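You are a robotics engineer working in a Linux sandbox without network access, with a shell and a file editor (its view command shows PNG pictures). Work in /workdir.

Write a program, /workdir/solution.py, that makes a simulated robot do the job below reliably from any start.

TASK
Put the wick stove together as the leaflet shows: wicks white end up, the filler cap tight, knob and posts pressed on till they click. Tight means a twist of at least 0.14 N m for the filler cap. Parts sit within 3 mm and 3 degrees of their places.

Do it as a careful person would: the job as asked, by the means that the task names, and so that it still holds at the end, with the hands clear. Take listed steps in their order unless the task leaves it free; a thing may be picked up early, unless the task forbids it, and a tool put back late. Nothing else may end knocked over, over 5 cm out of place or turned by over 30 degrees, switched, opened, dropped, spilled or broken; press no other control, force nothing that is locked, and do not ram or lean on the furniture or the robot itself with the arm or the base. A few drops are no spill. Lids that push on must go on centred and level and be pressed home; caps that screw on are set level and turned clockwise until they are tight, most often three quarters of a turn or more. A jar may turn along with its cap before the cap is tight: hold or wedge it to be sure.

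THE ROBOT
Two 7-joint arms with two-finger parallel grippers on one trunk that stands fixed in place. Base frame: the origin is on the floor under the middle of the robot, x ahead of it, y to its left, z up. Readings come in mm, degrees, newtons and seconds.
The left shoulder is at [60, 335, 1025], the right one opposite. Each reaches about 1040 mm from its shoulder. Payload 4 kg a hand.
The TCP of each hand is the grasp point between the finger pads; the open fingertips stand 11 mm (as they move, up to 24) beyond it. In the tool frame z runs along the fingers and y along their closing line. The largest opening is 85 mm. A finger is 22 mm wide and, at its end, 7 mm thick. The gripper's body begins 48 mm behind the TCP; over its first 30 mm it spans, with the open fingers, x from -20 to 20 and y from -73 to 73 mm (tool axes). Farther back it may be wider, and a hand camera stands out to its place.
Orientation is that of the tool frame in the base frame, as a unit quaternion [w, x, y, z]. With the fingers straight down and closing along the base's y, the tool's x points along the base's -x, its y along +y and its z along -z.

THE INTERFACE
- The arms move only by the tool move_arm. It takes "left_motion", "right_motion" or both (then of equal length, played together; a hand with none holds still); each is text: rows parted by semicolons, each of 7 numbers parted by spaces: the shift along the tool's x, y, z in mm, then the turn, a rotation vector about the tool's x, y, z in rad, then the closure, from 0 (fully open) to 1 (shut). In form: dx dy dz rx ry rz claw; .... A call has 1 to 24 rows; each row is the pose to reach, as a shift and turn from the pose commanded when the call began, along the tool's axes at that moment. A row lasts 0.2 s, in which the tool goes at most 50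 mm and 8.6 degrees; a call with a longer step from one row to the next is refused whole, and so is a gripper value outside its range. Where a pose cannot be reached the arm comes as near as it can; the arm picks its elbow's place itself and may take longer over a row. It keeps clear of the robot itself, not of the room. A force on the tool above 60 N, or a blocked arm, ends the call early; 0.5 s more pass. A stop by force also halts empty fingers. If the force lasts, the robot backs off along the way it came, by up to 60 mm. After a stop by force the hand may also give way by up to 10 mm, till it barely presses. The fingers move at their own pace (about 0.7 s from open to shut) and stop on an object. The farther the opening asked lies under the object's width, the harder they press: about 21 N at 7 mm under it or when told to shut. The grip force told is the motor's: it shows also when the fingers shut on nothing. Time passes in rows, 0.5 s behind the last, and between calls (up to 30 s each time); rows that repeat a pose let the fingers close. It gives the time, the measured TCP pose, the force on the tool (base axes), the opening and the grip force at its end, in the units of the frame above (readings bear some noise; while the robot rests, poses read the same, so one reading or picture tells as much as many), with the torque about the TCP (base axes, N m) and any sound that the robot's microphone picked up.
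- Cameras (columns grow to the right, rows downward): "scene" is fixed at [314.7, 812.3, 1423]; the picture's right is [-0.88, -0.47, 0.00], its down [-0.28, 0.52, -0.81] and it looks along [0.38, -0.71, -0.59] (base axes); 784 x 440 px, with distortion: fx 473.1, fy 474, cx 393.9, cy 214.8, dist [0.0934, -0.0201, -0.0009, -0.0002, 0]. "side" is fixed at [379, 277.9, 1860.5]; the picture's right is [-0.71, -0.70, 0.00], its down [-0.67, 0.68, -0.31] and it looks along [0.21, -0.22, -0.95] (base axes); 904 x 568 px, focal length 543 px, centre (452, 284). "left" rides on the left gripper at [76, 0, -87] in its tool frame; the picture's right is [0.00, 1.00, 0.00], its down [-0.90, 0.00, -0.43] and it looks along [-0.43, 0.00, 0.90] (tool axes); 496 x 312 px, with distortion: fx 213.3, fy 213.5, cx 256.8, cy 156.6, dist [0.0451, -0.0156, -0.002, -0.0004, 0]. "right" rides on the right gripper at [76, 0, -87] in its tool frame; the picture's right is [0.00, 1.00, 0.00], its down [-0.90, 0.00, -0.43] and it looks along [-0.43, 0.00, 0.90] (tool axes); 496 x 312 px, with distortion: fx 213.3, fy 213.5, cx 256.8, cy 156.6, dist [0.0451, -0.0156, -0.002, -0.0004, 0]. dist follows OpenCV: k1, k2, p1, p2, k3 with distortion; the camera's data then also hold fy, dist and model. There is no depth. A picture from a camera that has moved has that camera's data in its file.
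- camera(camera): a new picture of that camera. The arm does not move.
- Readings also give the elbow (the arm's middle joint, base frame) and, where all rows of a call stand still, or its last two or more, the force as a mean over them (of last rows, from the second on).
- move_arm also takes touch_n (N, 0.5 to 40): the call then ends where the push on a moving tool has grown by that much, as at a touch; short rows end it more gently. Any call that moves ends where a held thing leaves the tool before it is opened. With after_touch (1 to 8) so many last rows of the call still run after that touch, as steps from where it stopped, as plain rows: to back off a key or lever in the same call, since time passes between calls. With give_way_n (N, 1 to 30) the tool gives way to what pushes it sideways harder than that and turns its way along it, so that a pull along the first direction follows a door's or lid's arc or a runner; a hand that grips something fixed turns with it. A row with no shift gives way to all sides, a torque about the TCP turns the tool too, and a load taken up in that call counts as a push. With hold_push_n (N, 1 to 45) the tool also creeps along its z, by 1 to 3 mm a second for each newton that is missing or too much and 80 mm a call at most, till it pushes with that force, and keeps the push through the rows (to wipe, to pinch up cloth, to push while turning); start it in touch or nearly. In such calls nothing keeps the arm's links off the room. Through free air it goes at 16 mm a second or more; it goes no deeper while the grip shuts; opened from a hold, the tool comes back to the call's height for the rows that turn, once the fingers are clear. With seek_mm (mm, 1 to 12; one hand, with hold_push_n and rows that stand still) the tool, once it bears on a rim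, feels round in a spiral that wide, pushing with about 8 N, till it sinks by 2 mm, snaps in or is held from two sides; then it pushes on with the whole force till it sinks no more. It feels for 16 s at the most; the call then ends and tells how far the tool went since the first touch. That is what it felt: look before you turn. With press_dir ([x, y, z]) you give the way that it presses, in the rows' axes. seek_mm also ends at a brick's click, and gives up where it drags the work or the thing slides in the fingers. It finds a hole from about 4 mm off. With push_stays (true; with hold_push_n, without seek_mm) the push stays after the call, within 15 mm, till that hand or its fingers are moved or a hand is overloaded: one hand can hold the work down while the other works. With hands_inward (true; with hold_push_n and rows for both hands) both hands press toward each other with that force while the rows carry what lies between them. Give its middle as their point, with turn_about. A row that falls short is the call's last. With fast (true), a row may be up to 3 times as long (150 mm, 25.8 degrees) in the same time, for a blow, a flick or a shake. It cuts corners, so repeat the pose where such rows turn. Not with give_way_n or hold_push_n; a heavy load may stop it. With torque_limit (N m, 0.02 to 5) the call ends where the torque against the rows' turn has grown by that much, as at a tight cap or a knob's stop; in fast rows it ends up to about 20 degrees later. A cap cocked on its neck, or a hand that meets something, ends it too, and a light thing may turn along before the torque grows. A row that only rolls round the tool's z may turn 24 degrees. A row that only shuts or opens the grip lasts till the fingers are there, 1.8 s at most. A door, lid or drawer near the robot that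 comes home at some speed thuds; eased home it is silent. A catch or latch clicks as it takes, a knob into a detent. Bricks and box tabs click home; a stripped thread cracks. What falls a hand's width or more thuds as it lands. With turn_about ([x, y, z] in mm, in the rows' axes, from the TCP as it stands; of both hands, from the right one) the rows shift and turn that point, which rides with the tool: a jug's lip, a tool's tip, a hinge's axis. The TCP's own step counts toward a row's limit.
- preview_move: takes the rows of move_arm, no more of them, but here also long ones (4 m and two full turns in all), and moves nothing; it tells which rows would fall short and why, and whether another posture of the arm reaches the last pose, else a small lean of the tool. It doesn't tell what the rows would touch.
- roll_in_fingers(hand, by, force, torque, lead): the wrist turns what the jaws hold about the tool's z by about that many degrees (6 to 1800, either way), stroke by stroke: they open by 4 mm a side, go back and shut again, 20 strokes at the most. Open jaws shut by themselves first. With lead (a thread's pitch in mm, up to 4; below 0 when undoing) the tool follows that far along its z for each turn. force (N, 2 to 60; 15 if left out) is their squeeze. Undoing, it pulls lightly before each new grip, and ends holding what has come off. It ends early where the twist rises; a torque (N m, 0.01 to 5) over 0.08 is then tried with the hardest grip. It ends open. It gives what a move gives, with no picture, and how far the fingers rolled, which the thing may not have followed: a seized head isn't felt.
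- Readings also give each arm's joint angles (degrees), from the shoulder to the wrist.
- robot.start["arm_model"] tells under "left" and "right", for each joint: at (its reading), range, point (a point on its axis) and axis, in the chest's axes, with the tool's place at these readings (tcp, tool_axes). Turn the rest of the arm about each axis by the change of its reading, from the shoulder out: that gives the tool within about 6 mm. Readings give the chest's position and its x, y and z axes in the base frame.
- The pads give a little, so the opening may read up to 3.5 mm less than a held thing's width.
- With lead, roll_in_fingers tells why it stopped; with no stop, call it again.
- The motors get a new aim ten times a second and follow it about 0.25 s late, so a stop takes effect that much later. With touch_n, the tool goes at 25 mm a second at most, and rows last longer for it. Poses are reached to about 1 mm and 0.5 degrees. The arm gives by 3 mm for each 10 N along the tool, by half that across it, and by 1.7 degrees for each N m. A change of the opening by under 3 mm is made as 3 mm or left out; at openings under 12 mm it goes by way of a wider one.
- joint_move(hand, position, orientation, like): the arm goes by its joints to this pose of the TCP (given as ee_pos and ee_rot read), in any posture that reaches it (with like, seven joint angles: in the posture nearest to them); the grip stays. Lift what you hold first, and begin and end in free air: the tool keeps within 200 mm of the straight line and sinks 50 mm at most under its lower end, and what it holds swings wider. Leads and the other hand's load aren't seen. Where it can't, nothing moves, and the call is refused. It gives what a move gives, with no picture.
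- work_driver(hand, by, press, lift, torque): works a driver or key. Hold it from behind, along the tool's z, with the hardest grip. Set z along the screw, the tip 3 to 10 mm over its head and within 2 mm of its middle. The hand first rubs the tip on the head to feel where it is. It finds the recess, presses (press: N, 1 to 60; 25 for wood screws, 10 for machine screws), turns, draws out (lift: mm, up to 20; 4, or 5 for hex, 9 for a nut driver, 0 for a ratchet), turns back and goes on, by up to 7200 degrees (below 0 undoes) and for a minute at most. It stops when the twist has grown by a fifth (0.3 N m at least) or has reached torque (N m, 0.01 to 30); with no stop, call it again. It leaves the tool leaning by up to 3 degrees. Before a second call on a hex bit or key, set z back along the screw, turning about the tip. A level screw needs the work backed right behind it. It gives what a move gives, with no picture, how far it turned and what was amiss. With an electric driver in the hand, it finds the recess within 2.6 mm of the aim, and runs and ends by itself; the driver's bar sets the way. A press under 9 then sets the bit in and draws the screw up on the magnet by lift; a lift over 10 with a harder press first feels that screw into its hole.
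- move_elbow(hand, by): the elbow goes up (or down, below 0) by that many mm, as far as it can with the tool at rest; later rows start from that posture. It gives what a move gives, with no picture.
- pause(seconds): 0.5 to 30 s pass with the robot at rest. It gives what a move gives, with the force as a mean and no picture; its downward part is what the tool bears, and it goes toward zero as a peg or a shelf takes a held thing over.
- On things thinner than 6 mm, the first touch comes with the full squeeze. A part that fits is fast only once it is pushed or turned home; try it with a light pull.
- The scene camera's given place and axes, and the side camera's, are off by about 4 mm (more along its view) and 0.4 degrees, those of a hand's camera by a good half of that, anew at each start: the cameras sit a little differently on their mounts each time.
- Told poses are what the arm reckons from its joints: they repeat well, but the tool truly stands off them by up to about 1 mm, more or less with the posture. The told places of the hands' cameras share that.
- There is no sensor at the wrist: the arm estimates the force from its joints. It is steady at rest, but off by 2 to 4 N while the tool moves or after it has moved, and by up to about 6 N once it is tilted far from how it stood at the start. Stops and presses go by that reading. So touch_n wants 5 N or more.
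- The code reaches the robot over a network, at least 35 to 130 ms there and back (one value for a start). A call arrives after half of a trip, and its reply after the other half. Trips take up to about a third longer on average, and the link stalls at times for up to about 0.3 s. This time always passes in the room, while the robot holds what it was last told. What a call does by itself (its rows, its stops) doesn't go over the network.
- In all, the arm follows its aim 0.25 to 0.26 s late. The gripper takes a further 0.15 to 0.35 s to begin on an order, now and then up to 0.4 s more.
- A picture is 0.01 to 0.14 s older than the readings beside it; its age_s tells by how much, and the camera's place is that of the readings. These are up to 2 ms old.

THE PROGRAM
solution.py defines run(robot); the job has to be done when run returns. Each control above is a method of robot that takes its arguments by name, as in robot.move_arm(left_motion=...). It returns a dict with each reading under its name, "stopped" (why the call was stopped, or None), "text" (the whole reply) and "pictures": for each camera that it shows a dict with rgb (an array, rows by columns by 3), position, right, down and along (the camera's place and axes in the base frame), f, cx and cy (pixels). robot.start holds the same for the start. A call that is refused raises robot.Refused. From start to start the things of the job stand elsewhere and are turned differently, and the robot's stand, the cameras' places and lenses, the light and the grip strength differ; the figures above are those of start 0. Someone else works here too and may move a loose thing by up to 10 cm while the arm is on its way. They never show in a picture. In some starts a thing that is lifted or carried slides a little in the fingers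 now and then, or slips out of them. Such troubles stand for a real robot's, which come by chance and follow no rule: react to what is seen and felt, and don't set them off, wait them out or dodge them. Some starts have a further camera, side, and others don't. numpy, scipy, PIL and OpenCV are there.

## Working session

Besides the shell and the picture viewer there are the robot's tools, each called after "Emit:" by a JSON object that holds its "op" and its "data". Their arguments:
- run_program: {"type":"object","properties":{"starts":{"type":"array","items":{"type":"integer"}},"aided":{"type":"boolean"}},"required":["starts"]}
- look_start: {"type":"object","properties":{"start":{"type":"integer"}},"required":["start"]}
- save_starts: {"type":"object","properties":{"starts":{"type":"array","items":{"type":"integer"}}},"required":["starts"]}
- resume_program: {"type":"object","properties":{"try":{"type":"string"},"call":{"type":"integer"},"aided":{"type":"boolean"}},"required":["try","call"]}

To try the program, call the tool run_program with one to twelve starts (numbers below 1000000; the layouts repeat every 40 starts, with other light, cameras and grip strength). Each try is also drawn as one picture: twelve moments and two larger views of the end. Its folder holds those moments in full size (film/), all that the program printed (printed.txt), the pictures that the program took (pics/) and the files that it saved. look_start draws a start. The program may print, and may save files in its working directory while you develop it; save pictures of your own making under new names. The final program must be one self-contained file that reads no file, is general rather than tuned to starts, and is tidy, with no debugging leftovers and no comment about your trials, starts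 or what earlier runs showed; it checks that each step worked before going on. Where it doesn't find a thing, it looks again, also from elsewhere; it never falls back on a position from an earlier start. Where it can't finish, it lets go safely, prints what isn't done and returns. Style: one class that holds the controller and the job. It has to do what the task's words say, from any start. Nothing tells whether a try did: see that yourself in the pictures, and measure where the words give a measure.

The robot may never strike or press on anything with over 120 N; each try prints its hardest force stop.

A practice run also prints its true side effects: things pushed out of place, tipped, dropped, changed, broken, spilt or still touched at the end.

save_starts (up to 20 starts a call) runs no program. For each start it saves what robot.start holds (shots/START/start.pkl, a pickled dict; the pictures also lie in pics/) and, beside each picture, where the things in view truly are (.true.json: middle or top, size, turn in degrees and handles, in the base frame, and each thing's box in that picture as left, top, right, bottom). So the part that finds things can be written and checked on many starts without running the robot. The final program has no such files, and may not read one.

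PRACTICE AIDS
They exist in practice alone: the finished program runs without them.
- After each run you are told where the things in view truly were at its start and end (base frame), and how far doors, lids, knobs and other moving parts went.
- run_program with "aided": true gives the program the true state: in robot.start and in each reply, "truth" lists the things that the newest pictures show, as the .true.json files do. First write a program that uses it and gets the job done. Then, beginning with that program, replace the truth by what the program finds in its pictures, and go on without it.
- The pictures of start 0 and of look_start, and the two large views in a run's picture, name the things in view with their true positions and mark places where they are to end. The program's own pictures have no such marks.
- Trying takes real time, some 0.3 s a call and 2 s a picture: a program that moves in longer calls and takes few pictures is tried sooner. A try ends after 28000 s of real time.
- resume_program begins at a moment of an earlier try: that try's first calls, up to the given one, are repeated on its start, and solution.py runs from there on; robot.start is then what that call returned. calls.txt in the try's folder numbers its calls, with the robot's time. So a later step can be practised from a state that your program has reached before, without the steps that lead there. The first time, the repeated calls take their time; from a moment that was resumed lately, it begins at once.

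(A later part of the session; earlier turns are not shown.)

View /workdir/v/a.png

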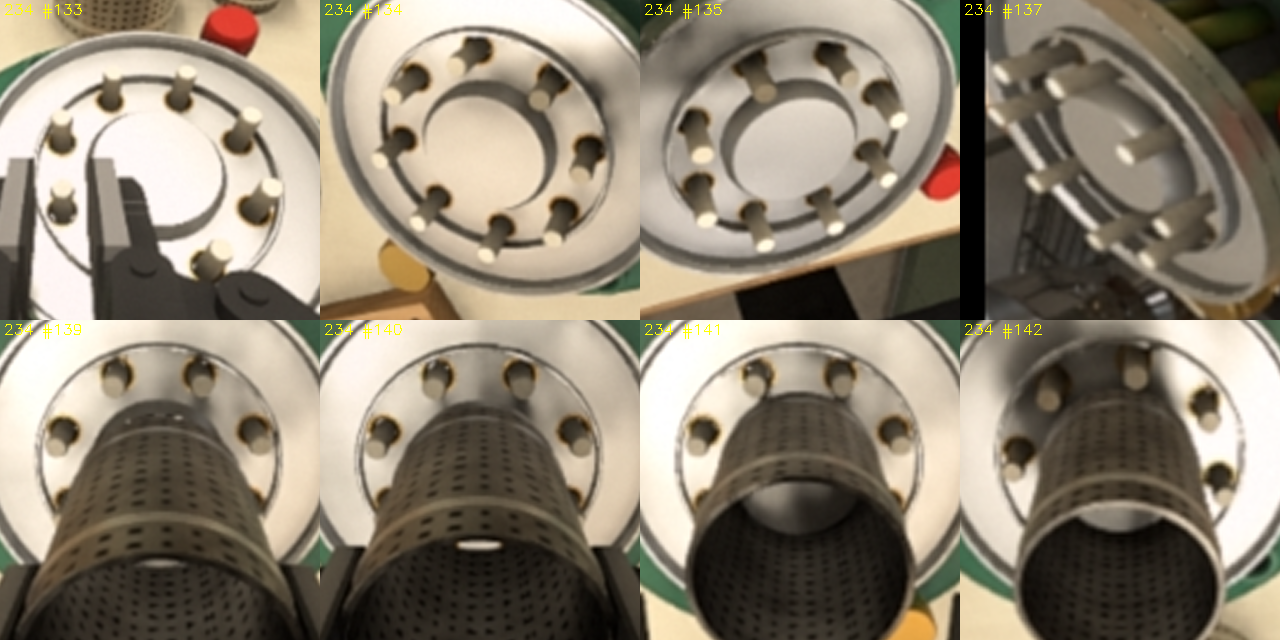

